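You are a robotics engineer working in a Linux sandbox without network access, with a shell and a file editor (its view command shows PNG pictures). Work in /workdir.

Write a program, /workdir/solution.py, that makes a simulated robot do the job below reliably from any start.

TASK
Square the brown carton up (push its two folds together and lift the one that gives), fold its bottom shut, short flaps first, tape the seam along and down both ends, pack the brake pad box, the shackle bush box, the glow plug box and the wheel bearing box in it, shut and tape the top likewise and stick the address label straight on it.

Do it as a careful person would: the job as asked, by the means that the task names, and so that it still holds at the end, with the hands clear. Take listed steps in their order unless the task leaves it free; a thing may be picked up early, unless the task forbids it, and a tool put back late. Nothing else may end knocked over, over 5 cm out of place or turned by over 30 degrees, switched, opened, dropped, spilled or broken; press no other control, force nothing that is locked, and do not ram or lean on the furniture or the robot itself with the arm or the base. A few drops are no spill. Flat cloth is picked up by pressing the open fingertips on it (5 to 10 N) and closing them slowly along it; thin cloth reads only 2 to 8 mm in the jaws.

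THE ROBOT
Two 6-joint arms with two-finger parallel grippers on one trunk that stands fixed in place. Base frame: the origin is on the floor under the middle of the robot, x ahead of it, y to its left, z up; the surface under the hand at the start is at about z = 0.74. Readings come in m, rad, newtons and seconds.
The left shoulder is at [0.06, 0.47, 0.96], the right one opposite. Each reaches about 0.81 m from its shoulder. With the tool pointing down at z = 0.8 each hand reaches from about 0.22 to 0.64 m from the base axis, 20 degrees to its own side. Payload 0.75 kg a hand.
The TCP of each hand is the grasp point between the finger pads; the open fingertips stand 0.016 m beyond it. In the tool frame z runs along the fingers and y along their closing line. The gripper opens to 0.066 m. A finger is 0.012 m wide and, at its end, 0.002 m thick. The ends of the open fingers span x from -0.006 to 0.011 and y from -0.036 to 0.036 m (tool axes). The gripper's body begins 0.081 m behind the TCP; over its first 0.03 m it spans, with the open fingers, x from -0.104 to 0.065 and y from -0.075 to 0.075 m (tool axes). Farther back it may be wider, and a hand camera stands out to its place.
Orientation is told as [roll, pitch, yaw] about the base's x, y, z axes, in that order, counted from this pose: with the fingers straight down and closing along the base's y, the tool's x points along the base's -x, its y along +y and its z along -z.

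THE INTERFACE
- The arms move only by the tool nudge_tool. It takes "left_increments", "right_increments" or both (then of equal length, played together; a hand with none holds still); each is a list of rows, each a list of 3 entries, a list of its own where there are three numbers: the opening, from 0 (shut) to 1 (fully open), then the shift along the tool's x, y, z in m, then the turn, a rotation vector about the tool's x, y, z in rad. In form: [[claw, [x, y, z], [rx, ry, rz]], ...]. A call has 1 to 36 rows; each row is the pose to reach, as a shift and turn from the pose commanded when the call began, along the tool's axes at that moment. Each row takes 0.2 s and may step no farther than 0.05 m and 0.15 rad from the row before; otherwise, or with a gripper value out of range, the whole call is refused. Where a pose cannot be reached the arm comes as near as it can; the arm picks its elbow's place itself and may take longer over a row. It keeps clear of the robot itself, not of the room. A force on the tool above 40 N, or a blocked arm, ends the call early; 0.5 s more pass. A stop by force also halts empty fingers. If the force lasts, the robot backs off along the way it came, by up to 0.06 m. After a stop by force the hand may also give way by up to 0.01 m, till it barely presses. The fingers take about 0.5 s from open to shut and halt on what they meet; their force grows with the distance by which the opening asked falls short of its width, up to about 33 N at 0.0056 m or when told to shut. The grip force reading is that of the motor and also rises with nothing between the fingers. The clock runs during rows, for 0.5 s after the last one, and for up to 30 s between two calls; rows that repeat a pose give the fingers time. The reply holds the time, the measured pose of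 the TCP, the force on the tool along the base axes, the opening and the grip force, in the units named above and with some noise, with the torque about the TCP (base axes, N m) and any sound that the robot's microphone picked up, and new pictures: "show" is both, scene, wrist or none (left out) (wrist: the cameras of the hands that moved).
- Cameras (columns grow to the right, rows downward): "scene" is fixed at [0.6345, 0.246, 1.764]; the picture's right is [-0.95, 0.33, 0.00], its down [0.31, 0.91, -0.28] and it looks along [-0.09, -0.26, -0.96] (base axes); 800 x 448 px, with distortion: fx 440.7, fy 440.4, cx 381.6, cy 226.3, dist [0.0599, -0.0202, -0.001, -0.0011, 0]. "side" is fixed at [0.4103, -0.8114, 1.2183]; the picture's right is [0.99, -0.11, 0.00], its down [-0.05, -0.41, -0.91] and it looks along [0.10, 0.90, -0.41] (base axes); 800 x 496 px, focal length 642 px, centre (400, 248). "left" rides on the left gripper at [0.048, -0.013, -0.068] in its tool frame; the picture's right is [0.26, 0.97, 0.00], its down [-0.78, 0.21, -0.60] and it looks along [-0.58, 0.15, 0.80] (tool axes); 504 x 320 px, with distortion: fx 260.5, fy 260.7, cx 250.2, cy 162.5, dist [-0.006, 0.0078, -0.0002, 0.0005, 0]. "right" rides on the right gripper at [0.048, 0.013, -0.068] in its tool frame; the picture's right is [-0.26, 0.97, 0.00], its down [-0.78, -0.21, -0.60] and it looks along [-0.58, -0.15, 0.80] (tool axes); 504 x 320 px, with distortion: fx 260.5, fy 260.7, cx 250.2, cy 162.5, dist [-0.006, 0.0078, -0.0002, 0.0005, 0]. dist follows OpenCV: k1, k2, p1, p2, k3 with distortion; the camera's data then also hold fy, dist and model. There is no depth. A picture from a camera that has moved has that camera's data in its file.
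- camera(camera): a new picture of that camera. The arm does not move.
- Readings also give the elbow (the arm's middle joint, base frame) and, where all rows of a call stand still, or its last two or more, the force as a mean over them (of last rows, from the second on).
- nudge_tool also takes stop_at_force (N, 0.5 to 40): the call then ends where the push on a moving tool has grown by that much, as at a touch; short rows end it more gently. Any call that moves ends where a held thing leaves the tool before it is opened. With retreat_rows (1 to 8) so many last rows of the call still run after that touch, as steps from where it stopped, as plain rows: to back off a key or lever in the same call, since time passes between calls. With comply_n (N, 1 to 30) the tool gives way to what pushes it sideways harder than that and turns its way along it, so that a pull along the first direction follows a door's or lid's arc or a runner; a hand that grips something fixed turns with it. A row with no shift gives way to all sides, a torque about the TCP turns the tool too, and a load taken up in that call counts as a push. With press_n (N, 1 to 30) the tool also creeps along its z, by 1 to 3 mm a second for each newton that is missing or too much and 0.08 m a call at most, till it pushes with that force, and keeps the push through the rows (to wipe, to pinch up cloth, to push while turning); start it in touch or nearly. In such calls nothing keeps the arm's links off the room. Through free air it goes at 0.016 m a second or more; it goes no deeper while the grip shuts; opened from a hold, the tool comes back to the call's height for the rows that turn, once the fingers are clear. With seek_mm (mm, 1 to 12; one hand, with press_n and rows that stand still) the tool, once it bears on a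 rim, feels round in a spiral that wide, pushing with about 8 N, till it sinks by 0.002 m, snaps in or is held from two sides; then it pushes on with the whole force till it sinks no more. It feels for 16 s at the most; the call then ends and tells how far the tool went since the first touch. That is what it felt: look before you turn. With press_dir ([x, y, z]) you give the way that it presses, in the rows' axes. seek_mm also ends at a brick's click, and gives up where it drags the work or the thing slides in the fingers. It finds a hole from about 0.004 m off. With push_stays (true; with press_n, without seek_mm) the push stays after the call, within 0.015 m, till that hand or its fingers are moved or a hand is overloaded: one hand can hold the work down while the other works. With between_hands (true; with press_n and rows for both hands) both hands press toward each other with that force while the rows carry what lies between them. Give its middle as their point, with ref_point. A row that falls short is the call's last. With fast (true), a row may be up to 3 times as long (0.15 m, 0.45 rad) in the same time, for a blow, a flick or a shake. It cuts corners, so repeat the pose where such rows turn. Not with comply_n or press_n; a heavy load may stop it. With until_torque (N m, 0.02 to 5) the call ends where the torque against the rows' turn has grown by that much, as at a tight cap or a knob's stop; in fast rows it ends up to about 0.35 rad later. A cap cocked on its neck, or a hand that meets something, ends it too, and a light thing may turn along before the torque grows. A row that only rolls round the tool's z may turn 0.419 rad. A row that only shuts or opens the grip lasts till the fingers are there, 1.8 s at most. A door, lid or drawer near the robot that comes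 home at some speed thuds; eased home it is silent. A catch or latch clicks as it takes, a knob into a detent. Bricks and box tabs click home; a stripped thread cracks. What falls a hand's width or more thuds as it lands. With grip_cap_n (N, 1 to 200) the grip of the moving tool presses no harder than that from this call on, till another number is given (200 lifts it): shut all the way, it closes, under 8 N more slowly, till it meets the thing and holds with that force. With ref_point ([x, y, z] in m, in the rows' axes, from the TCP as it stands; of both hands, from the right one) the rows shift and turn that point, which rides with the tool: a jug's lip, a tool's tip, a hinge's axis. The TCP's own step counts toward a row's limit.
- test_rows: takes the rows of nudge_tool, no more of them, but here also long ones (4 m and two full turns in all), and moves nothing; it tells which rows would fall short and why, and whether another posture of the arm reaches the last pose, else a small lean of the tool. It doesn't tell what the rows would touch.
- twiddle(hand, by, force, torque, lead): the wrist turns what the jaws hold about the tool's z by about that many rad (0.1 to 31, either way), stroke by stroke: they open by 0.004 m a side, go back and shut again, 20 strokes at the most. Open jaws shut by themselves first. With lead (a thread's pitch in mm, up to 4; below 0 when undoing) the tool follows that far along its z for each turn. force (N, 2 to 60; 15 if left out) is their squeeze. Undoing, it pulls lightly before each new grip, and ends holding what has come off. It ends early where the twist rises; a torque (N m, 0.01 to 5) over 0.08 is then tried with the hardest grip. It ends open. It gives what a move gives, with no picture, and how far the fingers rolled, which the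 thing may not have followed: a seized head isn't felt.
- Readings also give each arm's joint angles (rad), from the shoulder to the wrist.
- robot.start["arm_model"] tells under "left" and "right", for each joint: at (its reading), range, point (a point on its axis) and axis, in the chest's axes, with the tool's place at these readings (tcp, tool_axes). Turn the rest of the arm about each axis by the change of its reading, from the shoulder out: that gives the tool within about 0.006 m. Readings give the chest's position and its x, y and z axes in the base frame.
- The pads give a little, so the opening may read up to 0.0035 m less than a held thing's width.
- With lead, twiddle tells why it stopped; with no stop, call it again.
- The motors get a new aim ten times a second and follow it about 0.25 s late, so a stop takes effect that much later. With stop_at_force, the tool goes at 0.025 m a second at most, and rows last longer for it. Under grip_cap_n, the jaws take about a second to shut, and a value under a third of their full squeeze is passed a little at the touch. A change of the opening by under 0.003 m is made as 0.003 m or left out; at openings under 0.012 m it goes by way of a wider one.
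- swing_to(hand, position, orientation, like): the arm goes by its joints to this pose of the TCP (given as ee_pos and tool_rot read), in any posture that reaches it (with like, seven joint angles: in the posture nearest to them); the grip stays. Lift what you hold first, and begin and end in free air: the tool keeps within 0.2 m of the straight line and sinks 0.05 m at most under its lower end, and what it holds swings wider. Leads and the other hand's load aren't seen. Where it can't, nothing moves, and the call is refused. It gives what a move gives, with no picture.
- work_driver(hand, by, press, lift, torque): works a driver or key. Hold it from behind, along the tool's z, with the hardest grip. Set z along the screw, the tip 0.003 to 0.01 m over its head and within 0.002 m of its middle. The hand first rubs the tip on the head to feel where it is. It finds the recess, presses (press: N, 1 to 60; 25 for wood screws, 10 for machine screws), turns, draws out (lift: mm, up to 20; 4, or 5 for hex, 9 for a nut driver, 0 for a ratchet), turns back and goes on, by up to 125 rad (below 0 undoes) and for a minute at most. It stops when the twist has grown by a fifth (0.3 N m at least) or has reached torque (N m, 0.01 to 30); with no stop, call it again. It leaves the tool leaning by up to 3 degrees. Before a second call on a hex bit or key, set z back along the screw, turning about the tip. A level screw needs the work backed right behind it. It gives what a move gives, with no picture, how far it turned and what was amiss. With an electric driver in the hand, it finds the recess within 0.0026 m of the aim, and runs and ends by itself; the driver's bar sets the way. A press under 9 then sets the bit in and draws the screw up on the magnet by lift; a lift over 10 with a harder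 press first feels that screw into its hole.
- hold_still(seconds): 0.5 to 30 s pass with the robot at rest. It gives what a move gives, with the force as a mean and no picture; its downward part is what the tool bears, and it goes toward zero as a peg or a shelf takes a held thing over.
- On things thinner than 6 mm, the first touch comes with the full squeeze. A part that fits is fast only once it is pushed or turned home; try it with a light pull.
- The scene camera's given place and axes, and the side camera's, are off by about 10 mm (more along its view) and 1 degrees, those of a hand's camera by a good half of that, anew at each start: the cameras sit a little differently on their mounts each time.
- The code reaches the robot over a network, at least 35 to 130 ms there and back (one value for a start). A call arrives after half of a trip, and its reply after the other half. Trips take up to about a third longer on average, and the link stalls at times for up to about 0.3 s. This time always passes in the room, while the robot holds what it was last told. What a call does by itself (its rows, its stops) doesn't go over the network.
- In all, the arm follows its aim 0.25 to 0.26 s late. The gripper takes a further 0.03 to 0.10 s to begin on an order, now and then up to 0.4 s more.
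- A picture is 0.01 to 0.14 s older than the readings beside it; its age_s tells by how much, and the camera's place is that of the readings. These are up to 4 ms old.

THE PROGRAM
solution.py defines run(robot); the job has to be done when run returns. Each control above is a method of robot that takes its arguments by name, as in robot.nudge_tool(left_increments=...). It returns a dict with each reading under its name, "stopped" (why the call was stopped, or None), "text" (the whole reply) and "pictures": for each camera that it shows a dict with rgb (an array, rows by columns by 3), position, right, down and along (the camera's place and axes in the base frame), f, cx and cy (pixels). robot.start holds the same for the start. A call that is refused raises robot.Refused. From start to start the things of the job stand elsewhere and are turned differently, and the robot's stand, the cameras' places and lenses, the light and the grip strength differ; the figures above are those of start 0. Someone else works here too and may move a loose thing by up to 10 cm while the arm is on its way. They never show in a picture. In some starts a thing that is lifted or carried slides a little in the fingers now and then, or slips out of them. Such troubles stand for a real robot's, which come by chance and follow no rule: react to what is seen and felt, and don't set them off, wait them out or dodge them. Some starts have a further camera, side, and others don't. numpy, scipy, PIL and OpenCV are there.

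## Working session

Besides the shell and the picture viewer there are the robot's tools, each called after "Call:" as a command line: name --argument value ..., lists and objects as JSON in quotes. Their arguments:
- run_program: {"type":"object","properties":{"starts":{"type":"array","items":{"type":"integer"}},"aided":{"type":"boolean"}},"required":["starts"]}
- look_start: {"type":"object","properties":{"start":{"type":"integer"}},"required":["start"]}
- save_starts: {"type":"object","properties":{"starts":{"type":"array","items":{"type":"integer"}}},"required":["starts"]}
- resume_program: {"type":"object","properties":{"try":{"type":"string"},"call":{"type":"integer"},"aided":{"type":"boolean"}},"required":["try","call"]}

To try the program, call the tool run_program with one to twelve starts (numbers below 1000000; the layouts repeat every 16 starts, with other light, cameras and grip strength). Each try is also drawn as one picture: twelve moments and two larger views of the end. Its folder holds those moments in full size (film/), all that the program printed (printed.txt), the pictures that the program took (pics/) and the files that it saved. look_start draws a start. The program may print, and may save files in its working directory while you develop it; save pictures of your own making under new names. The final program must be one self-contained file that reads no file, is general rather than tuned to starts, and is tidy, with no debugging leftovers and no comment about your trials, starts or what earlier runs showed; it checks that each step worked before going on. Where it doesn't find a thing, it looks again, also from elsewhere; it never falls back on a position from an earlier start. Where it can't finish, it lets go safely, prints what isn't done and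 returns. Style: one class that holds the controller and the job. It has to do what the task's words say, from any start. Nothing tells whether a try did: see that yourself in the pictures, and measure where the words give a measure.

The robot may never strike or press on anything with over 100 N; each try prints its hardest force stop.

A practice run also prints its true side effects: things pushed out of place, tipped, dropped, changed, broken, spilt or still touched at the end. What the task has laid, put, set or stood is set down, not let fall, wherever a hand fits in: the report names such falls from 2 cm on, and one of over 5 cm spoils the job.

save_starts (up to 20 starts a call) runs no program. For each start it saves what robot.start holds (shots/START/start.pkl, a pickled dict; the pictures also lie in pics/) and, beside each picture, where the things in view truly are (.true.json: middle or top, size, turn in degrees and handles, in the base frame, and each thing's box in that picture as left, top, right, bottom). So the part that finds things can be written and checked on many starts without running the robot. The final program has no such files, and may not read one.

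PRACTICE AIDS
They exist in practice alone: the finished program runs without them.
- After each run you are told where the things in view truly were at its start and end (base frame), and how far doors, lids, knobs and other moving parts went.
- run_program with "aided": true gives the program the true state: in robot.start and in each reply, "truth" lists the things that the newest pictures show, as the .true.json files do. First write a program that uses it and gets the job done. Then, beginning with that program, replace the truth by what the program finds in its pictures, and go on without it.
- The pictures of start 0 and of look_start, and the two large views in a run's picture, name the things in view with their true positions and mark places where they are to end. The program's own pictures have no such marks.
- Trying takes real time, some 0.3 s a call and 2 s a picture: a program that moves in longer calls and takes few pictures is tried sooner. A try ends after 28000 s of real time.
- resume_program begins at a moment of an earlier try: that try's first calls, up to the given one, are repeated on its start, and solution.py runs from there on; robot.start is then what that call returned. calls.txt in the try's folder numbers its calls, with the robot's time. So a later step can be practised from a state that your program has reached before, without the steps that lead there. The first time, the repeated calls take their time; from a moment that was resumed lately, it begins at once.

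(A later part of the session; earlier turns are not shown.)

```bash
cd /workdir; cat src/00_head.py src/10_math.py
```

```text
"""Squares a flat carton up, tapes its bottom, packs four boxes in it, tapes its top and labels it."""
from contextlib import suppress
from types import SimpleNamespace

import cv2
import numpy as np
from scipy.sparse import coo_matrix
from scipy.sparse.csgraph import connected_components
from scipy.spatial.transform import Rotation

X, Y, Z = np.eye(3)
ZERO = np.zeros(3)
rad = np.radians

# ---- The robot
HANDS = ("left", "right")
CAMERAS = ("left", "right", "scene", "side")
SIDE = {"left": 1, "right": -1}
DOWN = np.diag([-1.0, 1.0, -1.0])
LINK_TO_TOOL = np.array([[0.0, 0, 1], [0, 1, 0], [-1, 0, 0]])
SHOULDER = {h: np.array([0.06, 0.47 * SIDE[h], 0.96]) for h in HANDS}
JOINT_SIGN = {"left": np.array([-1.0, 1, 1, -1, 1, -1]), "right": np.ones(6)}
JOINT_LOW = np.array([-3.054, -1.815, 0.035, -3.054, -1.833, -3.054])
JOINT_HIGH = np.array([3.054, 1.222, 3.107, 3.054, 2.199, 3.054])
UPPER_ARM, FOREARM, HAND_LENGTH = np.array([0.06, 0, 0.3]), 0.3, 0.1997
OPENING = 0.066
TIP = np.array([0.00475, 0, 0.016])  # middle of the fingers' ends, tool axes
NAIL = np.array([0.0095, 0, 0.016])  # their edge on the camera's side
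# How the soft joints yield: to the links' weight, to their own friction, and to a load.
LINK_WEIGHT = 9.81 * np.array([0.9, 0.6, 0.9])
SAG = np.array([0, 2.1, 2.3, 15, 8, 0]) * 1e-3
FRICTION = np.array([4.3, 2.5, 9.0, 4, 3.3, 7]) * 1e-3
LOAD_FRICTION = np.array([0, 1.2, 0.1, 0, 0, 0]) * 1e-3
STIFFNESS = np.array([75.0, 250, 220, 50, 110, 15])
# Joint poses that show the table from many sides while they exercise every joint.
SURVEY = {
    "left": [[0.3, 0.6, 1.0, 0.4, 1.9, -1.9], [-0.1, -0.2, 1.7, 0.5, 1.1, -1.9], [0.4, 0.4, 1.2, 0.0, 1.6, -0.8],
             [1.0, 0.0, 2.0, -0.6, 0.8, -0.8], [1.4, -0.4, 2.1, -0.7, 1.5, -0.7], [-0.6, -0.3, 2.3, 0.8, 1.8, 0.5],
             [0.4, 0.2, 1.9, 1.1, 1.0, 0.4], [0.7, 0.4, 0.9, 0.0, 1.5, 1.0], [0.5, 0.5, 1.2, 0.3, 1.7, 1.2],
             [0.4, 0.0, 1.7, 0.9, 0.9, 1.4]],
    "right": [[0.8, -0.1, 2.0, 0.9, 0.5, 1.9], [0.5, 0.4, 1.3, 0.6, 0.9, 1.9], [1.0, -0.1, 1.8, 0.0, 1.2, 1.0],
              [1.3, -0.2, 1.9, -0.4, 1.1, 1.0], [0.9, 0.5, 1.2, -0.8, 1.3, 0.7], [0.5, 0.7, 0.7, 0.6, 1.9, -0.2],
              [-0.4, -0.4, 2.3, 1.0, 1.5, 0.4], [0.6, 0.4, 1.1, -0.2, 1.5, -1.6], [0.4, -0.7, 2.3, 0.0, 0.5, -1.1],
              [0.2, -0.1, 1.7, 0.0, 1.6, 0.2]],
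}
# Expected errors of a camera: six joint offsets, the shift and the turn of its mount.
WRIST_PRIOR = [0.02, 0.01, 0.01, 0.04, 0.04, 0.04] + [0.006] * 6
FIXED_PRIOR = [1.0] * 6 + [0.012] * 3 + [0.02] * 3

# ---- The things
TABLE = 0.74
LONG, SHORT, HEIGHT, FLAP = 0.223, 0.153, 0.101, 0.075  # the carton, between the middles of its walls
SPOT = np.array([0.385, -0.135, TABLE])  # where both hands reach all of the carton


# ---- Geometry

def unit(v):
    return np.asarray(v, float) / np.linalg.norm(v)


def spin(vector):
    return Rotation.from_rotvec(vector).as_matrix()


def rotvec(R):
    return Rotation.from_matrix(R).as_rotvec()


def rot_x(a):
    return np.array([[1, 0, 0], [0, np.cos(a), -np.sin(a)], [0, np.sin(a), np.cos(a)]])


def rot_y(a):
    return np.array([[np.cos(a), 0, np.sin(a)], [0, 1, 0], [-np.sin(a), 0, np.cos(a)]])


def rot_z(a):
    return np.array([[np.cos(a), -np.sin(a), 0], [np.sin(a), np.cos(a), 0], [0, 0, 1]])


def wrap(angle, period=np.pi):
    return (angle + period / 2) % period - period / 2


def at_height(point, z):
    return np.array([point[0], point[1], z])


def slant(direction, degrees):
    """The upright tipped toward a level direction."""
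    return Z * np.cos(rad(degrees)) + np.asarray(direction) * np.sin(rad(degrees))


def tool(back, camera):
    """Tool axes from the way back along the fingers and the side that the hand's camera is on."""
    z = -unit(back)
    x = unit(camera - z * (camera @ z))
    return np.column_stack([x, np.cross(z, x), z])


def goal(point, R, grip=None, force=ZERO, by=ZERO):
    """A waypoint that brings the tool's point `by` to `point`, pushing with `force`."""
    return SimpleNamespace(p=np.asarray(point, float) - R @ by, R=R, grip=grip, force=np.asarray(force, float))


def shifted(w, shift, grip=None, force=ZERO):
    return goal(w.p + shift, w.R, w.grip if grip is None else grip, force)


def blend(a, b, t):
    return goal(a.p + (b.p - a.p) * t, spin(rotvec(b.R @ a.R.T) * t) @ a.R, b.grip, a.force + (b.force - a.force) * t)


def steps(a, b, step, turn):
    """How many rows it takes from waypoint a to waypoint b."""
    spans = (np.linalg.norm(b.p - a.p) / step, np.linalg.norm(rotvec(b.R @ a.R.T)) / turn,
             np.linalg.norm(b.force - a.force) / 4)
    return max(1, int(np.ceil(max(spans) - 1e-6)))


# ---- The arms' kinematics

def chain(hand, q):
    """Elbow, wrist, TCP and tool axes at these joint angles."""
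    a = q * JOINT_SIGN[hand]
    R = rot_z(a[0]) @ rot_y(a[1])
    elbow = SHOULDER[hand] + R @ UPPER_ARM
    R = R @ rot_y(a[2] - np.pi / 2)
    wrist = elbow + FOREARM * R[:, 0]
    R = R @ rot_x(a[3]) @ rot_y(a[4]) @ rot_x(a[5]) @ LINK_TO_TOOL
    return elbow, wrist, wrist + HAND_LENGTH * R[:, 2], R


def forward(hand, q):
    return chain(hand, q)[2:]


def postures(hand, p, R):
    """The joint angles that give this pose, for both bends of the wrist; none if it is too far."""
    w = p - HAND_LENGTH * R[:, 2] - SHOULDER[hand]
    reach, upper, crank = np.linalg.norm(w), np.linalg.norm(UPPER_ARM), np.arctan2(UPPER_ARM[0], UPPER_ARM[2])
    if not 0.05 < reach < upper + FOREARM - 1e-4:
        return []
    a0 = np.arctan2(w[1], w[0])
    a1 = np.arccos(w[2] / reach) - np.arccos((upper ** 2 + reach ** 2 - FOREARM ** 2) / (2 * upper * reach)) - crank
    a2 = np.pi - np.arccos((upper ** 2 + FOREARM ** 2 - reach ** 2) / (2 * upper * FOREARM)) + crank
    M = (rot_z(a0) @ rot_y(a1 + a2 - np.pi / 2)).T @ R @ LINK_TO_TOOL.T
    return [JOINT_SIGN[hand] * [a0, a1, a2, np.arctan2(s * M[1, 0], -s * M[2, 0]),
                                s * np.arccos(np.clip(M[0, 0], -1, 1)), np.arctan2(s * M[0, 1], s * M[0, 2])]
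            for s in (1, -1)]


def nearest_posture(hand, p, R, near):
    return min(postures(hand, p, R), key=lambda q: np.abs(q - near).sum(), default=None)


def ease(q):
    """How far a posture is from the joints' limits and from a stretched elbow (rad)."""
    return min((q - JOINT_LOW).min(), (JOINT_HIGH - q).min(), q[2] - 0.4)


def best_posture(hand, way, offsets):
    """The posture to begin a way in, and the least ease that it leaves along the way."""
    dense = [blend(a, b, t) for a, b in zip(way, way[1:]) for t in np.linspace(0, 1, steps(a, b, 0.03, 0.12) + 1)[1:]]
    best = None, -9
    for first in postures(hand, way[0].p, way[0].R):
        q, least = first, min(ease(first - offsets), 0.3 + 0.01 * np.sign(first[4]))
        for w in dense:
            last, q = q, nearest_posture(hand, w.p, w.R, q)
            if q is None:
                return None, -9
            least = min(least, ease(q - offsets), 0.9 - np.abs(q - last).max())
        if least > best[1]:
            best = first, least
    return best


def within_reach(hand, w, by=TIP):
    """The waypoint, leaning about the tool's point `by` toward the shoulder as far as the reach demands."""
    point = w.p + w.R @ by
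    axis = unit(np.cross(-w.R[:, 2], SHOULDER[hand] - point))
    for angle in rad(np.arange(0, 46, 2)):
        leaning = goal(point, spin(angle * axis) @ w.R, w.grip, w.force, by)
        if max(map(ease, postures(hand, leaning.p, leaning.R)), default=0) > 0.1:
            return leaning
    return w


def yielding(hand, q, direction, force, moment):
    """How far the command has to lead the joints for them to stand at q, having come from `direction`."""
    def state(angles):
        elbow, wrist, p, R = chain(hand, angles)
        return LINK_WEIGHT @ [elbow[2], wrist[2], wrist[2] + 0.07 * R[2, 2]], p, R

    energy, p, R = state(q)
    weight, load = np.zeros(6), np.zeros(6)
    for j in range(6):
        e, pj, Rj = state(q + 1e-5 * np.eye(6)[j])
        D = Rj @ R.T
        weight[j] = (e - energy) / 1e-5
        load[j] = (force @ (pj - p) + moment @ [D[2, 1], D[0, 2], D[1, 0]]) / 1e-5
    return SAG * weight + direction * (FRICTION + LOAD_FRICTION * np.abs(weight)) + load / STIFFNESS
```

```bash
cd /workdir; cat src/40_control.py
```

```text
class CartonJob:
    """The controller of both arms and the job that they do. A step that fails raises RuntimeError."""

    def __init__(self, robot):
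        self.robot = robot
        self.reply = robot.start
        self.cameras = [name for name in CAMERAS if name in robot.start["pictures"]]
        self.errors = {name: np.zeros(12) for name in CAMERAS}
        self.posture = {h: self.joints(h) for h in HANDS}
        self.aim = {h: goal(*self.pose(h), grip=1.0) for h in HANDS}
        self.command = dict(self.aim)
        self.direction = {h: np.zeros(6) for h in HANDS}
        self.load = {h: None for h in HANDS}
        self.heard = ""

    # ---- Readings

    def call(self, name, **arguments):
        reply = getattr(self.robot, name)(**arguments)
        self.reply = {**self.reply, **reply}
        self.heard += " ".join(line for line in reply["text"].split("\n") if "heard" in line)
        return reply

    def read_pose(self, hand):
        turn = Rotation.from_euler("xyz", self.reply[hand + "_tool_rot"]).as_matrix()
        return np.array(self.reply[hand + "_ee_pos"]), turn @ DOWN

    def joints(self, hand):
        """The joint angles as they are read."""
        coarse = np.delete(self.reply[hand + "_joint angles"], 2)
        fine = nearest_posture(hand, *self.read_pose(hand), coarse)
        return fine if fine is not None and np.abs(fine - coarse).max() < 0.01 else coarse

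    def pose(self, hand):
        """Where the tool truly is."""
        return forward(hand, self.joints(hand) + self.errors[hand][:6])

    def where(self, hand, point=TIP):
        p, R = self.pose(hand)
        return p + R @ point

    def opening(self, hand):
        return self.reply[hand + "_opening"]

    # ---- Motion

    def lead(self, hand, q, force, grip):
        """The pose to command so that the arm truly stands at q and pushes with `force`."""
        self.direction[hand] = np.clip(self.direction[hand] + (q - self.posture[hand]) / 0.003, -1, 1)
        self.posture[hand] = q
        moment, load = ZERO, self.load[hand]
        if load:
            R = forward(hand, q)[1]
            moment = np.cross(R @ load.point, force) + np.cross(R @ load.middle, load.weight * Z)
            force = force + load.weight * Z
        lead = yielding(hand, q, self.direction[hand], force, moment)
        return goal(*forward(hand, q - self.errors[hand][:6] + lead), grip)

    def swing(self, hand, q):
        """Goes to a posture by the joints, which also makes the commanded pose known again."""
        grip = self.aim[hand].grip
        command = self.lead(hand, q, ZERO, grip)
        self.call("swing_to", hand=hand, position=command.p.tolist(), like=np.insert(q, 2, 0).tolist(),
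                  orientation=Rotation.from_matrix(command.R @ DOWN).as_euler("xyz").tolist())
        self.command[hand], self.aim[hand] = command, goal(*forward(hand, q), grip)

    def recover(self, hand, known):
        """Takes up the place where a stop has left the arm; `known` if that is the commanded pose now."""
        q = self.joints(hand) + self.errors[hand][:6]
        grip = self.command[hand].grip
        self.posture[hand], self.direction[hand] = q, np.zeros(6)
        self.aim[hand], self.command[hand] = goal(*self.pose(hand), grip), goal(*self.read_pose(hand), grip)
        if not known:
            with suppress(self.robot.Refused):
                self.swing(hand, q)

    def play(self, commands, hold, **options):
        """Sends commanded poses, the same number for each hand, in as few calls as may be."""
        rows, last = [], {h: self.command[h] for h in commands}
        for poses in zip(*commands.values()):
            target = dict(zip(commands, poses))
            count = max(steps(last[h], target[h], 0.049, 0.148) for h in target)
            rows += [{h: blend(last[h], target[h], (i + 1) / count) for h in target} for i in range(count)]
            last = target
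        rows += [last] * hold
        while rows:
            count = 1
            while count < min(36, len(rows)) and all(
                    np.linalg.norm(rotvec(self.command[h].R.T @ w.R)) < 2.9 for h, w in rows[count].items()):
                count += 1
            for h in commands:
                base = self.command[h]
                options[h + "_increments"] = [[float(row[h].grip), (base.R.T @ (row[h].p - base.p)).tolist(),
                                               rotvec(base.R.T @ row[h].R).tolist()] for row in rows[:count]]
            reply = self.call("nudge_tool", **options)
            self.command.update(rows[count - 1])
            if reply["stopped"] or "out of reach" in reply["text"]:
                for h in commands:
                    self.recover(h, "measured one" in reply["text"])
                raise RuntimeError("a move ended early: " + str(reply["stopped"] or "out of reach"))
            rows = rows[count:]

    def move(self, ways, step=0.03, turn=0.12, hold=0, **options):
        """Moves hands in step along straight lines through their waypoints."""
        aim, posture, path = dict(self.aim), dict(self.posture), {h: [] for h in ways}
        for points in zip(*ways.values()):
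            count = max(steps(aim[h], w, step, turn) for h, w in zip(ways, points))
            for h, w in zip(ways, points):
                w = shifted(w, ZERO, aim[h].grip if w.grip is None else w.grip, w.force)
                for i in range(count):
                    on = blend(aim[h], w, (i + 1) / count)
                    posture[h] = nearest_posture(h, on.p, on.R, posture[h])
                    if posture[h] is None:
                        raise RuntimeError(f"the {h} hand cannot reach {on.p.round(2)}")
                    path[h].append((posture[h], on.force, on.grip))
                aim[h] = w
        self.aim = aim
        self.play({h: [self.lead(h, *row) for row in path[h]] for h in ways}, hold, **options)

    def go(self, hand, *way, **options):
        self.move({hand: way}, **options)

    def grip(self, hand, opening, hold=3, **options):
        self.go(hand, shifted(self.aim[hand], ZERO, opening, self.aim[hand].force), hold=hold, **options)

    def travel(self, postures_wanted, grips=None, hold=0):
        """Moves hands through free air, straight in their joints."""
        for h, q in postures_wanted.items():
            if q[4] * self.posture[h][4] < 0:
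                self.swing(h, q)
        start = dict(self.posture)
        count = 1 + int(max(np.abs(q - start[h]).max() for h, q in postures_wanted.items()) / 0.1)
        commands = {}
        for h, q in postures_wanted.items():
            self.aim[h] = goal(*forward(h, q), (grips or {}).get(h, self.aim[h].grip))
            commands[h] = [self.lead(h, on, ZERO, self.aim[h].grip) for on in np.linspace(start[h], q, count + 1)[1:]]
        self.play(commands, hold)

    def plan(self, hand, way):
        return best_posture(hand, way, self.errors[hand][:6])

    def begin(self, ways):
        """Travels to the first waypoints, in postures that serve for the whole ways."""
        firsts = {h: self.plan(h, way) for h, way in ways.items()}
        for h, (_, least) in firsts.items():
            if least < 0:
                raise RuntimeError(f"the {h} hand cannot go the way from {ways[h][0].p.round(2)}")
        self.travel({h: q for h, (q, _) in firsts.items()}, {h: way[0].grip for h, way in ways.items()})

    def park(self, *hands):
        """Takes hands up beside the work, where their cameras look at it."""
        rest = {h: goal(SPOT + [-0.02, 0.31 * SIDE[h], 0.34], tool(Z, SIDE[h] * Y)) for h in hands or HANDS}
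        self.travel({h: postures(h, w.p, w.R)[0] for h, w in rest.items()}, {h: 1.0 for h in rest}, hold=1)

    # ---- Pictures

    def view(self, name, picture):
        U, _, V = np.linalg.svd(np.column_stack([picture["right"], picture["down"], picture["along"]]))
        K = np.array([[picture["f"], 0, picture["cx"]], [0, picture.get("fy", picture["f"]), picture["cy"]], [0, 0, 1]])
        view = SimpleNamespace(name=name, rgb=picture["rgb"], K=K, dist=np.array(picture.get("dist", np.zeros(5))),
                               position=np.array(picture["position"]), axes=U @ V)
        if name in HANDS:
            p, R = self.read_pose(name)
            view.joints, view.mount = self.joints(name), (R.T @ (view.position - p), R.T @ view.axes)
        view.arms = {h: self.joints(h) for h in HANDS}
        view.pose = camera_pose(view, self.errors[name])
        return view

    def look(self, *names):
        names = [name for name in names or CAMERAS if name in self.cameras]
        return [self.view(name, self.call("camera", camera=name)["pictures"][name]) for name in names]

    def calibrate(self):
        """Looks round the table and works the errors of the joints and cameras out from the pictures."""
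        views = [self.view(name, picture) for name, picture in self.robot.start["pictures"].items()]
        for h in HANDS:
            self.swing(h, self.posture[h])
        for left, right in zip(SURVEY["left"], SURVEY["right"]):
            self.travel({"left": np.array(left), "right": np.array(right)}, hold=1)
            views += self.look(*HANDS)
        self.park()
        views += self.look(*HANDS)
        masks = {}
        for h in HANDS:
            fingers = np.percentile([v.rgb.max(2) for v in views if v.name == h], 75, axis=0) < 60
            masks[h] = cv2.erode((~fingers).astype(np.uint8), np.ones((9, 9)))
        self.errors, misses = adjust(views, *tracks(views, masks))
        if np.median(misses) > 1:
            raise RuntimeError("the pictures do not agree with each other")
        for v in views:
            v.pose = camera_pose(v, self.errors[v.name])
        for h in HANDS:
            self.posture[h] = self.posture[h] + self.errors[h][:6]
            self.aim[h] = goal(*forward(h, self.posture[h]), 1.0)
        return views
```

```bash
cd /workdir; cat src/60_square.py src/62_flaps.py src/64_tape.py src/66_flip.py
```

```text
    # ---- Squaring up

    def open_flat(self, flat):
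        """Pushes the two folds together, lifts the right one and bends the carton past square."""
        u = rot_z(flat.yaw) @ Y
        ends = {"left": flat.centre + 0.185 * u, "right": flat.centre - 0.185 * u}

        def nail(hand, point, lean, force=ZERO, u=u):
            return goal(point, tool(slant(SIDE[hand] * u, lean), -SIDE[hand] * u), 0, force, NAIL)

        leans = {"left": 10, "right": -4}
        beside = {h: ends[h] + 0.012 * SIDE[h] * u for h in HANDS}
        ways = {h: [nail(h, beside[h] + 0.12 * Z, leans[h]), nail(h, beside[h] + 0.02 * Z, leans[h])] for h in HANDS}
        self.begin(ways)
        self.move(ways)
        self.move({h: [nail(h, beside[h], leans[h], -5 * Z)] for h in HANDS}, step=0.012, hold=1)
        self.move({h: [nail(h, at_height(ends[h], self.where(h, NAIL)[2]), leans[h], -6 * SIDE[h] * u - down * Z)]
                   for h, down in (("left", 6), ("right", 2))}, step=0.01, hold=1)
        left, right = self.where("left", NAIL), self.where("right", NAIL)
        pivot = right + 0.15 * u
        span = (left - pivot) @ u
        target = self.tube_place() - 0.11 * Y

        def both(shear, push, left_lean, right_lean, rock=0, moved=0, clear=0):
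            along = rot_z(flat.yaw * (1 - moved)) @ Y
            foot = pivot + moved * (at_height(target, pivot[2]) - pivot)
            a = at_height(foot, left[2]) + span * slant(along, 90 - rock)
            b = foot + 0.15 * slant(-along, 90 - shear + rock) - 0.006 * Z - clear * along
            press = np.interp(shear, [50, 70], [6, 0]) * (push > 0)
            return (nail("left", a, left_lean, push * unit(b - a) - press * Z, along),
                    nail("right", b, right_lean, push * unit(a - b), along))

        def do(*stages, step=0.012):
            self.move(dict(zip(HANDS, zip(*[both(*stage) for stage in stages]))), step=step, hold=1)
            self.peek()

        do((12, 10, 10, -4), (12, 21, 10, -4))
        do((12, 21, 10, -2), (12, 21, 10, 0))
        do((12, 21, 10, 2), (12, 21, 10, 4), (12, 15, 10, -2))
        do((22, 8, 10, -3), (30, 5, 10, -3), (40, 3, 12, -3), (50, 2, 15, -3), (58, 2, 20, -3))
        do((70, 2, 22, -2, 6, 0.1), (85, 2, 26, 0, 18, 0.3), (100, 2, 32, 2, 30, 0.6),
           (115, 2, 38, 5, 40, 0.85), (138, 2, 44, 12, 50, 1))
        self.call("hold_still", seconds=8)
        do((120, 1, 38, 6, 38, 1), (110, 1, 30, 2, 22, 1), (105, 1, 26, 0, 8, 1), (102, 0, 24, 0, 0, 1))
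        do((102, 0, 24, 0, 0, 1, 0.055), step=0.008)
        self.move({"left": [shifted(self.aim["left"], 0.015 * Y), shifted(self.aim["left"], 0.04 * Y + 0.20 * Z)],
                   "right": [self.aim["right"], shifted(self.aim["right"], 0.10 * Z - 0.02 * Y)]})

    def tube_place(self):
        return np.array([0.46, -0.13, TABLE])

    def stand_up(self, tube):
        """Takes the lying carton by its upper bottom flap and stands it on its top flaps."""
        def held(tip, grip=0, lift=0.012, depth=0.008):
            share = min(tip / 85, 1)
            A = rot_z(tube.yaw * (1 - share)) @ rot_y(rad(tip))
            middle = at_height(tube.centre + share * (SPOT - tube.centre),
                               TABLE + lift + (HEIGHT / 2 + FLAP) * np.sin(rad(tip)) + SHORT / 2 * np.cos(rad(tip)))
            R = tool(slant(-X, 82), -Y)
            point = middle + A @ (np.array([-0.10, 0, 0.0755]) - depth * R[:, 2]) + 0.012 * share * X
            return within_reach("right", goal(point, A @ R, grip))

        front = held(0, 1, 0, 0.063)
        reach = [shifted(front, 0.06 * Z), shifted(front, -0.012 * Z), held(0, 1, 0)]
        carry = [held(tip) for tip in (15, 30, 45, 60, 75)] + [held(90, lift=0.008), held(90, lift=-0.002)]
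        self.begin({"right": reach + carry})
        self.go("right", *reach, step=0.02)
        self.grip("right", 0)
        self.peek()
        self.go("right", *carry, step=0.02, turn=0.08, hold=1)
        self.let_go("right", 0.5, 0.05 * Z)

    def let_go(self, hand, opening, away):
        self.grip(hand, opening, hold=2)
        self.go(hand, within_reach(hand, shifted(self.aim[hand], away)))

    def peek(self):
        pass

    # ---- Flaps

    def fold_pair(self, carton, half, height, start, end, push):
        """Folds the flaps on the left and on the right inward together, each with a shut hand."""
        axes = rot_z(wrap(carton.yaw, np.pi / 2))

        def both(angle, gap=0.0, force=push, radius=0.055):
            poses = []
            for h in HANDS:
                out = SIDE[h] * axes[:, 1]
                R, normal = tool(slant(out, 47), -out), slant(out, 90 - angle)
                point = at_height(carton.centre, height) + half * out + radius * slant(-out, angle)
                poses.append(goal(point + normal * (0.002 + gap + TIP[0] * abs(normal @ R[:, 0])), R, 0,
                                  -force * normal, TIP))
            return poses

        before = [both(0, 0.06, 0, 0.11), both(0, 0.02, 0)]
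        fold = [both(angle) for angle in np.linspace(start, end, 6)]
        self.begin(dict(zip(HANDS, zip(*before, *fold))))
        self.move(dict(zip(HANDS, zip(*before))))
        self.move(dict(zip(HANDS, zip(*fold))), step=0.012, hold=1)
        self.peek()
        self.move(dict(zip(HANDS, zip(both(75, 0, 2), both(55, 0, 1), both(45, 0.04, 0)))), step=0.02)

    def crease(self, hand, hinge, out, camera, lean):
        """Squeezes a half folded flap against the inside of its wall, so that it stays down."""
        def astride(inward, height, grip, lean=0):
            R = tool(slant(out, lean) + 0.3 * camera, camera)
            return within_reach(hand, goal(hinge - inward * out + height * Z - 0.018 * camera, R, grip, by=TIP))

        down = [astride(0.008, 0.10, 1, lean), astride(0.012, 0.02, 1, lean / 2), astride(0.012, -0.032, 1)]
        self.begin({hand: down})
        self.go(hand, *down, step=0.015)
        for grip in (0.6, 0.3, 0.2):
            with suppress(RuntimeError):  # the yielding flap is taken for a thing that slips out
                self.go(hand, astride(0.033 * grip - 0.003, -0.032, grip), step=0.005, hold=1)
        self.peek()
        self.go(hand, astride(0.025, -0.032, 0.9), astride(0.02, 0.02, 0.9, lean / 2), astride(0.01, 0.10, 0.9, lean))

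    def turn_standing(self, carton, yaw, place):
        """Takes the upturned carton by a long flap, and turns and moves it."""
        first, last = (wrap(angle + np.pi / 4) - np.pi / 4 for angle in (carton.yaw, yaw))

        def held(share, lift=0.008, grip=0):
            along = rot_z(first + share * (last - first)) @ X
            middle = carton.centre + share * (place - carton.centre)
            return goal(at_height(middle, 0.974 + lift) + SHORT / 2 * np.cross(along, Z), tool(Z, -along), grip)

        reach = [within_reach("right", held(0, 0.06, 0.7)), held(0, 0, 0.7)]
        carry = [held(share) for share in np.linspace(0, 1, 5)] + [held(1, -0.002)]
        self.begin({"right": reach + carry})
        self.go("right", *reach)
        self.grip("right", 0)
        self.go("right", *carry, step=0.02, turn=0.08, hold=1)
        self.let_go("right", 0.5, 0.05 * Z)


    # ---- Taping

    def hold_flaps(self, carton, top):
        """Presses both long flaps shut with the open left hand, from the near end."""
        axes = rot_z(carton.yaw)
        back = rot_z(min(carton.yaw, rad(-20))) @ -X
        R = tool(slant(back, 46), Z)

        def pressing(height, force):
            return goal(at_height(carton.centre, top + height) - 0.01 * axes[:, 0], R, 1, -force * Z, TIP)

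        way = [within_reach("left", pressing(0.09, 0)), pressing(0.03, 4), pressing(0.002, 18)]
        self.begin({"left": way})
        self.go("left", *way, step=0.012, hold=1)

    def hold_side(self, carton, top):
        """Moves the left hand out of the tape's way, onto the left flap."""
        e, n, _ = rot_z(carton.yaw).T
        R = tool(slant(n, 52), Z)

        def pressing(out, height, force):
            return goal(at_height(carton.centre, top + height) + out * n, R, 0, -force * Z, TIP)

        self.go("left", shifted(self.aim["left"], 0.035 * Z - 0.02 * e + 0.01 * n, 0))
        self.go("left", shifted(self.aim["left"], 0.09 * n))
        way = [pressing(0.08, 0.035, 0), pressing(0.058, 0.008, 0), pressing(0.058, 0.003, 18)]
        self.begin({"left": way})
        self.go("left", *way, step=0.012)

    def gun_arc(self, gun):
        """From the grasp of the lying gun to where it hangs clear, its nose staying on the table meanwhile."""
        for turn in rad([0, 2, -2, 4, -4, 6, -6, 8, -8, 10, -10]):  # the last joint cannot point the camera outward
            nose = at_height(gun.centre, TABLE) + rot_z(gun.yaw) @ (0.041 * X + 0.207 * rot_z(turn) @ X)
            ways = [(rot_z(gun.yaw + turn * (1 + share)) @ X, 82 - 55 * share) for share in np.linspace(0, 1, 7)]
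            arc = [goal(nose + 0.209 * slant(-along, angle), tool(Z, along), 0) for along, angle in ways]
            arc += [shifted(arc[-1], 0.04 * Z), shifted(arc[-1], 0.17 * Z - 0.1 * ways[-1][0])]
            q, least = self.plan("right", arc)
            if least > 0.05 and q[4] > 0:
                return arc
        raise RuntimeError("the tape gun lies out of reach")

    def take_gun(self, gun):
        """Lifts the gun in a light grip, so that it tips until its handle rests on the palm."""
        arc = self.gun_arc(gun)
        way = [shifted(arc[0], 0.08 * Z, 0.75), shifted(arc[0], ZERO, 0.75)]
        self.begin({"right": way + arc})
        self.go("right", *way, step=0.015, hold=1)
        self.grip("right", 0, hold=5, grip_cap_n=13)
        self.load["right"] = SimpleNamespace(weight=3, point=ZERO, middle=ZERO)
        self.go("right", *arc[1:-1], step=0.018, hold=1)
        self.grip("right", 0, hold=2, grip_cap_n=200)
        self.go("right", arc[-1])

    def put_gun_back(self, gun):
        arc = self.gun_arc(gun)[::-1]
        self.begin({"right": arc})
        self.go("right", arc[1])
        self.go("right", arc[2], step=0.012, grip_cap_n=13)
        self.load["right"] = None
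        self.go("right", *arc[3:], step=0.015, hold=1)
        self.grip("right", 0.75, grip_cap_n=200)
        self.go("right", shifted(self.aim["right"], 0.12 * Z))

    def gun_goal(self, roller, e, lean, force=ZERO):
        """The waypoint that holds the gun's roller at a point, the gun leaning back from the way `e`."""
        down, ahead = -slant(-e, lean), slant(e, 90 - lean)
        R = np.column_stack([down, ahead, np.cross(down, ahead)]) @ self.gun.axes.T
        return goal(roller, R, 0, force, self.gun.roller)

    def run_tape(self, carton, top):
        e, n, _ = rot_z(carton.yaw).T
        end = LONG / 2 + 0.0135

        def at(along, height, lean, pull=0, down=0, aside=0):
            roller = at_height(carton.centre, top + 0.012 + height) + along * e + aside * n
            return self.gun_goal(roller, e, lean, -pull * e - down * Z)

        def do(*stages, step=0.008):
            self.go("right", *[at(*stage) for stage in stages], step=step, turn=0.06, hold=1)
            self.peek()

        approach = [at(end - 0.04, 0.0, 15, aside=-0.24), at(end + 0.02, -0.05, 2, aside=-0.13), at(end + 0.015, -0.066, -5)]
        self.begin({"right": approach + [at(0, 0, 16), at(-end, -0.07, 50)]})
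        self.go("right", *approach, step=0.02, turn=0.08, hold=1)
        self.peek()
        self.save()
        do((end, -0.066, -5, 8))
        do((end, -0.04, -3, 8, -1), (end, -0.012, 0, 7, -2), (end - 0.002, 0.008, 4, 4, -2))
        do((end - 0.02, 0.014, 8, 2, 0), (end - 0.04, 0.008, 12, 2, 1), (end - 0.045, 0, 12, 2, 10))
        do((end - 0.07, 0, 14, 2, 10))
        self.hold_side(carton, top)
        self.save()
        do((0.02, 0, 16, 2, 10), (-0.04, 0, 20, 2, 10), (-end + 0.01, 0, 44, 1, 10))
        do((-end - 0.012, 0.002, 47, 1, 3), (-end - 0.032, 0, 50, 1, 0))
        do((-end - 0.024, -0.02, 52, 0, 1), (-end, -0.028, 54, -8, 1))
        do((-end, -0.07, 54, -8, 2))
        self.save()
        do((-end, -0.07, 42, -7, 2))
        do((-end, -0.07, 32, -7, 2))
        do((-end - 0.045, -0.07, 32), (-end - 0.05, 0.02, 22))

    # ---- Turning over

    def flip(self, carton, place):
        """Lifts the carton between both hands and rolls it upright: the right drives, the left is the pivot."""
        def both(centre, height, yaw, roll, lean, gap=0.0, push=17):
            poses = []
            for h, turn, tip in (("left", 0, 50), ("right", roll, lean)):
                out, up = SIDE[h] * rot_z(yaw) @ Y, rot_z(yaw) @ rot_y(rad(turn)) @ Z
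                point = at_height(centre, height) + out * (SHORT / 2 + 0.0015 + gap + TIP[0] * abs(np.sin(rad(tip))))
                poses.append(goal(point, tool(out * np.cos(rad(tip)) + up * np.sin(rad(tip)), up), float(h == "right"),
                                  -push * out, TIP))
            return poses

        def do(stages, **options):
            self.move(dict(zip(HANDS, zip(*stages))), **options)

        c, yaw = carton.centre, carton.yaw
        reach = [both(c, 0.953, yaw, 180, -25, 0.06, 0), both(c, 0.853, yaw, 180, -15, 0.03, 0),
                 both(c, 0.853, yaw, 180, -15, 0.004, 0)]
        lift = [both(c, 0.873, yaw, 180, -15), both(place, 0.92, 0, 180, -10)]
        roll = [both(place, 0.92, 0, angle, lean) for angle, lean in ((120, 4), (60, 16), (0, 28))]
        lower = [both(place, height, 0, 0, 36) for height in (0.845, 0.833, 0.822, 0.812)]
        self.begin(dict(zip(HANDS, zip(*reach, *lift, *roll, *lower))))
        do(reach)
        do([both(c, 0.853, yaw, 180, -15)], step=0.005, hold=2)
        do(lift, step=0.012, turn=0.03)
        self.peek()
        do(roll, turn=0.06)
        self.peek()
        for stage in lower:
            do([stage], step=0.007, turn=0.015)
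            self.peek()
            if min(self.pose(h)[0][2] - self.aim[h].p[2] for h in HANDS) > 0.003:
                break
        height = self.where("left")[2]
        do([both(place, height, 0, 0, 36, 0.004, 0), both(place, height + 0.005, 0, 0, 36, 0.03, 0),
            both(place, 0.95, 0, 0, 36, 0.06, 0)])

    def spread(self, carton):
        """Bends the long top flaps out, so that they stay out of the way."""
        def both(angle, push=0, radius=0.057):
            poses = []
            for h in HANDS:
                out = SIDE[h] * rot_z(carton.yaw) @ Y
                normal = slant(out, 90 - angle)
                point = at_height(carton.centre, 0.845) + SHORT / 2 * out + radius * slant(-out, angle) - 0.004 * normal
                poses.append(goal(point, tool(slant(out, 25), -out), 0, push * normal, TIP))
            return poses

        inside = [both(12, 0, 0.11), both(25)]
        bend = [both(0, 2), both(-25, 4), both(-50, 5), both(-75, 5), both(-90, 5), both(-105, 5)]
        leave = [both(-80), both(-55), both(-35), both(-25, 0, 0.12)]
        self.begin(dict(zip(HANDS, zip(*inside, *bend, *leave))))
        self.move(dict(zip(HANDS, zip(*inside))))
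        self.move(dict(zip(HANDS, zip(*bend))), step=0.012, hold=3)
        self.peek()
        self.move(dict(zip(HANDS, zip(*leave))), step=0.02)

    def drag(self, carton, place, yaw):
        """Slides the open carton sideways, with the open right hand against the inside of a long wall."""
        side = np.sign(place[1] - carton.centre[1])

        def inside(centre, yaw, height, gap=0.0):
            wall = side * rot_z(yaw) @ Y
            return goal(at_height(centre, height) + (0.074 - gap) * wall, tool(slant(-wall, 8), wall), 1, by=NAIL)

        down = [inside(carton.centre, carton.yaw, 0.95, 0.04), inside(carton.centre, carton.yaw, 0.81, 0.015)]
        slide = [inside(carton.centre, carton.yaw, 0.81), inside(place, yaw, 0.81)]
        up = [inside(place, yaw, 0.81, 0.02), inside(place, yaw, 0.95, 0.04)]
        self.begin({"right": down + slide + up})
        self.go("right", *down)
        self.go("right", *slide, step=0.012, hold=1)
        self.go("right", *up)
```

```bash
cd /workdir; cat dev/devjob.py dev/dry.py dev/build.sh dev/show.sh dev/sub.py; cat solution.py
```

```text
import sys,os,pickle,glob,traceback; sys.path.insert(0,'/workdir/dev')
from job import *
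import job
NS=SimpleNamespace
np.set_printoptions(linewidth=200,suppress=True,precision=3)
def say(*a):
    with open('log.txt','a') as f: print(*a,file=f)
def carton_truth(T):
    """centre, axes (long, across, up the tube), shear and flap angles from the parts in view"""
    T={n.replace('brown carton ','').replace('brown carton','front wall'):t for n,t in T.items() if n.startswith('brown carton') and 'centre' in t}
    th=[t['now'] if n!='back wall' else 180-t['now'] for n,t in T.items() if n in('left wall','right wall','back wall')]; th=th[0] if th else 88.
    e=np.array([np.cos(rad(th)),np.sin(rad(th)),0]); n=np.array([-e[1],e[0],0])
    W={'front':(-0.0765*e,-Y),'back':(0.0765*e,Y),'left':(-0.1115*X,n),'right':(0.1115*X,-n)}; A=[];B=[];fl={}
    for k,t in T.items():
        w=k.split(); c,o=W[w[0]]
        if w[1]!='wall':
            s=1 if w[1]=='top' else -1; a=rad(t['now']); c=c+s*Z*((0.0505 if w[0] in('front','back') else 0.047)+0.0375*np.cos(a))-o*0.0375*np.sin(a); fl[w[0],w[1]]=t['now']
        A.append(c); B.append(t['centre'])
    if len(A)<3: return None
    A=np.array(A); B=np.array(B); U,S,V=np.linalg.svd((B-B.mean(0)).T@(A-A.mean(0))); R=U@np.diag([1,1,-np.linalg.det(U@V)])@V
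    c=B.mean(0)-R@A.mean(0)
    return NS(centre=c,R=R,shear=th,flaps={k:(R@W[k[0]][1],a) for k,a in fl.items()},res=np.abs(A@R.T+c-B).max(),n=len(A))
class Dev(CartonJob):
    def __init__(s,robot):
        s.calls=0; s.truth={}; s.known={t['name']:t for t in robot.start.get('truth',[])}; s.quiet=False; s.shots=0
        if 'pictures' not in robot.start or len(robot.start['pictures'])<3: robot.start=dict(robot.start,pictures={c:None for c in CAMERAS})
        super().__init__(robot)
    def call(s,name,**k):
        r=super().call(name,**k); s.calls+=1
        if name=='camera' and 'truth' in r: s.truth.update({t['name']:t for t in r['truth']}); s.known.update(s.truth)
        if name!='camera': s.truth={}
        n=[l for l in r['text'].split('\n') if not l.startswith(('left_','right_','chest','clock','left joints','right joints','stops so'))]
        s.notes=n if name!='camera' else []
        if r.get('stopped') or 'out of reach' in r['text']: say('!!',s.calls,r.get('stopped'),*n)
        return r
    def play(s,commands,hold,**k):
        super().play(commands,hold,**k)
        if s.quiet: return
        o=f'{s.calls} t{s.reply["clock"]:.0f} {traceback.extract_stack()[[i for i,f in enumerate(traceback.extract_stack()) if f.name not in("play","move","go","grip","travel","begin","do")][-1]].name}'
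        for h in commands:
            p,R=s.pose(h); o+=f' {h[0]}:{np.round(p,3).tolist()} e{np.round((p-s.aim[h].p)*1000).astype(int).tolist()} F{np.round(s.reply[h+"_ft_force"]).astype(int).tolist()} o{s.opening(h):.3f}'
        say(o.replace(', ',','),*[x[:90] for x in s.notes])
    def pic(s,*cams):
        V=s.look(*(cams or('side' if 'side' in s.cameras else 'scene',)))
        for v in V: cv2.imwrite(f'p{s.calls:03d}_{v.name}.jpg',v.rgb[:,:,::-1])
        s.angles(); return V
    def angles(s):
        c=carton_truth(s.truth)
        if c: say('     carton',c.centre,'long',c.R[:,0].round(2),'up',c.R[:,2].round(2),'shear',c.shear,' '.join(f'{k[0][0]}{k[1][0]}={a:.0f}' for k,(o,a) in sorted(c.flaps.items(),key=lambda x:x[0][::-1])),'res %.3f'%c.res)
        return c
    def record(s,kind,views,**k):
        pickle.dump(dict(kind=kind,views=views,truth=dict(s.truth),known=dict(s.known),errors=s.errors,**k),open(f'rec{s.calls:03d}_{kind}.pkl','wb'))
    def calibrate(s):
        s.quiet=True; V=super().calibrate(); s.quiet=False; s.record('survey',V); say('calibrated',*[np.degrees(s.errors[h][:6]).round(1) for h in HANDS]); return V
    def save(s):
        pickle.dump({k:v for k,v in s.__dict__.items() if k not in('robot','reply')},open(f'state{s.calls}.pkl','wb')); say('SAVED',s.calls)
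    def restore(s,run,n):
        s.__dict__.update(pickle.load(open(glob.glob(f'/workdir/runs/{run}*/state{n}.pkl')[0],'rb')))
    def peek(s):
        s.pic()
        if s.load['right']: s.gun_true()
    def see_held_gun(s):
        s.look('side','scene'); hp,G=s.gun_true()
        d=np.arctan2(G[2,0],G[0,0]); gx=np.array([np.cos(d),0,np.sin(d)]); G=np.column_stack([gx,-Y,np.cross(gx,-Y)]); hp[1]=0
        s.gun=NS(axes=G,roller=hp+G@[0.235,-0.033,0]); s.load['right']=NS(weight=4,point=s.gun.roller,middle=hp+G@[0.093,0.018,0])
    def see(s,kind):
        V=s.look(); c=s.angles(); s.record(kind,V)
        for v in V:
            if v.name in s.showcams: cv2.imwrite(f'p{s.calls:03d}_{v.name}.jpg',v.rgb[:,:,::-1])
        if kind=='flat':
            t=s.known['brown carton']; a=rad(t['yaw']+90); return NS(centre=at_height(t['centre'],TABLE)-0.075*rot_z(a)@Y,yaw=a)
        e=c.R[:,0]; a=np.arctan2(e[1],e[0])
        if kind=='tube':
            u=rot_z(wrap(a-np.pi/2))@Y; return NS(centre=at_height(c.centre-0.0765*np.cos(rad(c.shear))*u,TABLE),yaw=wrap(a-np.pi/2),shear=c.shear)
        return NS(centre=at_height(c.centre,TABLE),yaw=wrap(a),shear=c.shear)
    showcams=('scene',)
    def gun_true(s):
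        t=s.truth.get('red tape gun')
        if not t: return
        c=np.array(t['centre']); hp=np.array(t['handles'][0]); d=unit(c-hp); p,R=s.pose('right'); best=None
        for a in np.arange(-60,60,0.25):
            gy=-unit(R[:,1]-d*(R[:,1]@d)); gz=spin(d*rad(a))@np.cross(d,gy); e=abs(np.degrees(np.arccos(gz[2]))-t['tilt'])+0.15*abs(a)
            if best is None or e<best[0]: best=(e,gz)
        gz=best[1]; gx=spin(-gz*np.arctan2(0.018,0.093))@d; gy=np.cross(gz,gx); ro=hp+0.235*gx-0.033*gy; g=R.T@gx
        say('     roller',ro,'gz',gz.round(2),'lean %.0f'%np.degrees(np.arctan2(np.hypot(*gx[:2])*np.sign(gx[0]),-gx[2])),'in tool',R.T@(ro-p),'d %.1f'%np.degrees(np.arctan2(g[2],g[0])),'gx.y %.3f'%g[1],'hp',R.T@(hp-p)); return R.T@(hp-p),R.T@np.column_stack([gx,gy,gz])
    def see_gun(s):
        t=s.known['red tape gun']; return NS(centre=np.array(t['handles'][0]),yaw=rad(t['yaw']))
import sys,os,runpy,pickle,glob; sys.path.insert(0,'/workdir/dev')
import devjob
from devjob import *
class Fake:
    class Refused(Exception): pass
    def __init__(s):
        s.start=pickle.load(open('/workdir/runs/081_start12/cal.pkl','rb'))[0]; s.t=0
        s.q={h:np.delete(s.start[h+'_joint angles'],2) for h in HANDS}; s.p={h:forward(h,s.q[h]) for h in HANDS}; s.g={h:1 for h in HANDS}
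    def reply(s):
        r={'clock':s.t,'stopped':None,'text':'','pictures':s.start['pictures']}
        for h in HANDS: r.update({h+'_ee_pos':s.p[h][0],h+'_tool_rot':Rotation.from_matrix(s.p[h][1]@DOWN).as_euler('xyz'),h+'_ft_force':[0,0,0],h+'_opening':0.066*s.g[h],h+'_gripper_force':0,h+'_joint angles':np.insert(s.q[h],2,0)})
        return r
    def put(s,h,p,R,tag):
        q=nearest_posture(h,p,R,s.q[h]); s.p[h]=(p,R)
        if q is None: print('  REACH',tag,h,np.round(p,3)); return
        if ease(q)<0.03 or (tag!='swing' and np.abs(q-s.q[h]).max()>0.6): print('  LIMIT/JUMP',tag,h,np.round(p,3),np.round(q,2))
        s.q[h]=q
        if os.environ.get('TR')==h[0]: print(tag,np.round(p,3),np.round(q,2),np.round(p+R@[0.11,0.033,0.157],3))
    def nudge_tool(s,**k):
        for h in HANDS:
            p0,R0=s.p[h]
            for g,d,r in k.get(h+'_increments',[]): s.g[h]=g; s.put(h,p0+R0@d,R0@spin(r),'row')
        s.t+=0.5+0.2*max(len(k.get(h+'_increments',[])) for h in HANDS); return s.reply()
    def swing_to(s,hand,position,orientation,like=None):
        s.q[hand]=np.delete(like,2); s.put(hand,np.array(position),Rotation.from_euler('xyz',orientation).as_matrix()@DOWN,'swing'); s.t+=1.5; return s.reply()
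    def hold_still(s,seconds): s.t+=seconds; return s.reply()
    def camera(s,camera): return s.reply()
f=Fake(); L=Dev.restore
def restore(s,run,n):
    L(s,run,n); f.p={h:(w.p,w.R) for h,w in s.command.items()}; f.q=dict(s.posture); s.reply=f.reply()
Dev.restore=restore; Dev.pic=lambda s,*c:[]; Dev.save=lambda s:None; Dev.record=lambda s,*a,**k:None; Dev.calibrate=lambda s:s.park()
n=[0]
def see(s,kind):
    if kind=='inverted': n[0]+=1
    if kind=='flat': return NS(centre=np.array([0.455,-0.1,TABLE]),yaw=0.)
    if kind=='tube': return NS(centre=np.array([0.46,-0.13,TABLE]),yaw=0.,shear=88)
    return NS(centre=SPOT.copy(),yaw=np.pi/2 if kind=='inverted' and n[0]<3 and 'stand_up' in open('/workdir/solution.py').read() else 0.,shear=88)
Dev.gun_true=lambda s:(np.array([-0.023,0,-0.033]),rot_y(-rad(55))@np.diag([1,-1,-1.])); Dev.look=lambda s,*a:[]
Dev.see=see; Dev.dry=True
devjob.say=lambda *a: print(*a) if len(sys.argv)>1 else None
os.makedirs('/tmp/dry',exist_ok=True); os.chdir('/tmp/dry')
runpy.run_path('/workdir/solution.py')['run'](f); print('dry ok',round(f.t))
#!/bin/bash
cat /workdir/src/[0-9]*.py > /workdir/dev/job.py
#!/bin/bash
# show.sh [cols width]: log and montage of the last run
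D=$(ls -d /workdir/runs/* | tail -1); awk '!(/UNREACH/ && p){print} {p=/UNREACH/}' $D/log.txt | cut -c1-${W:-200} | grep -v "${V:-^XXX}"; rm -f /workdir/v/m.png; python3 /workdir/dev/mont.py /workdir/v/m.png ${1:-3} ${2:-520} $D/p[0-9]*.jpg
def sub(f,a,b):
    f=f if '/' in f or f=='solution.py' else __import__('glob').glob(f'/workdir/src/{f}*')[0]
    s=open(f).read(); assert s.count(a)==1,(a,s.count(a)); open(f,'w').write(s.replace(a,b))
def between(f,a,b,new):
    f=f if '/' in f else __import__('glob').glob(f'/workdir/src/{f}*')[0]
    s=open(f).read(); i=s.index(a); j=s.index(b,i+1) if b else len(s); open(f,'w').write(s[:i]+new+s[j:])
import sys; sys.path.insert(0,'/workdir/dev')
from devjob import *
def run(robot):
    j=Dev(robot); j.restore('089',193); c=NS(centre=np.array([0.387,-0.140,TABLE]),yaw=rad(-13.3)); e,n,_=rot_z(c.yaw).T
    j.flip(c,np.array([0.385,-0.10,TABLE]))
    j.park(); c=j.see('upright'); j.save()
    j.spread(c); j.park(); c=j.see('upright'); j.save()
```

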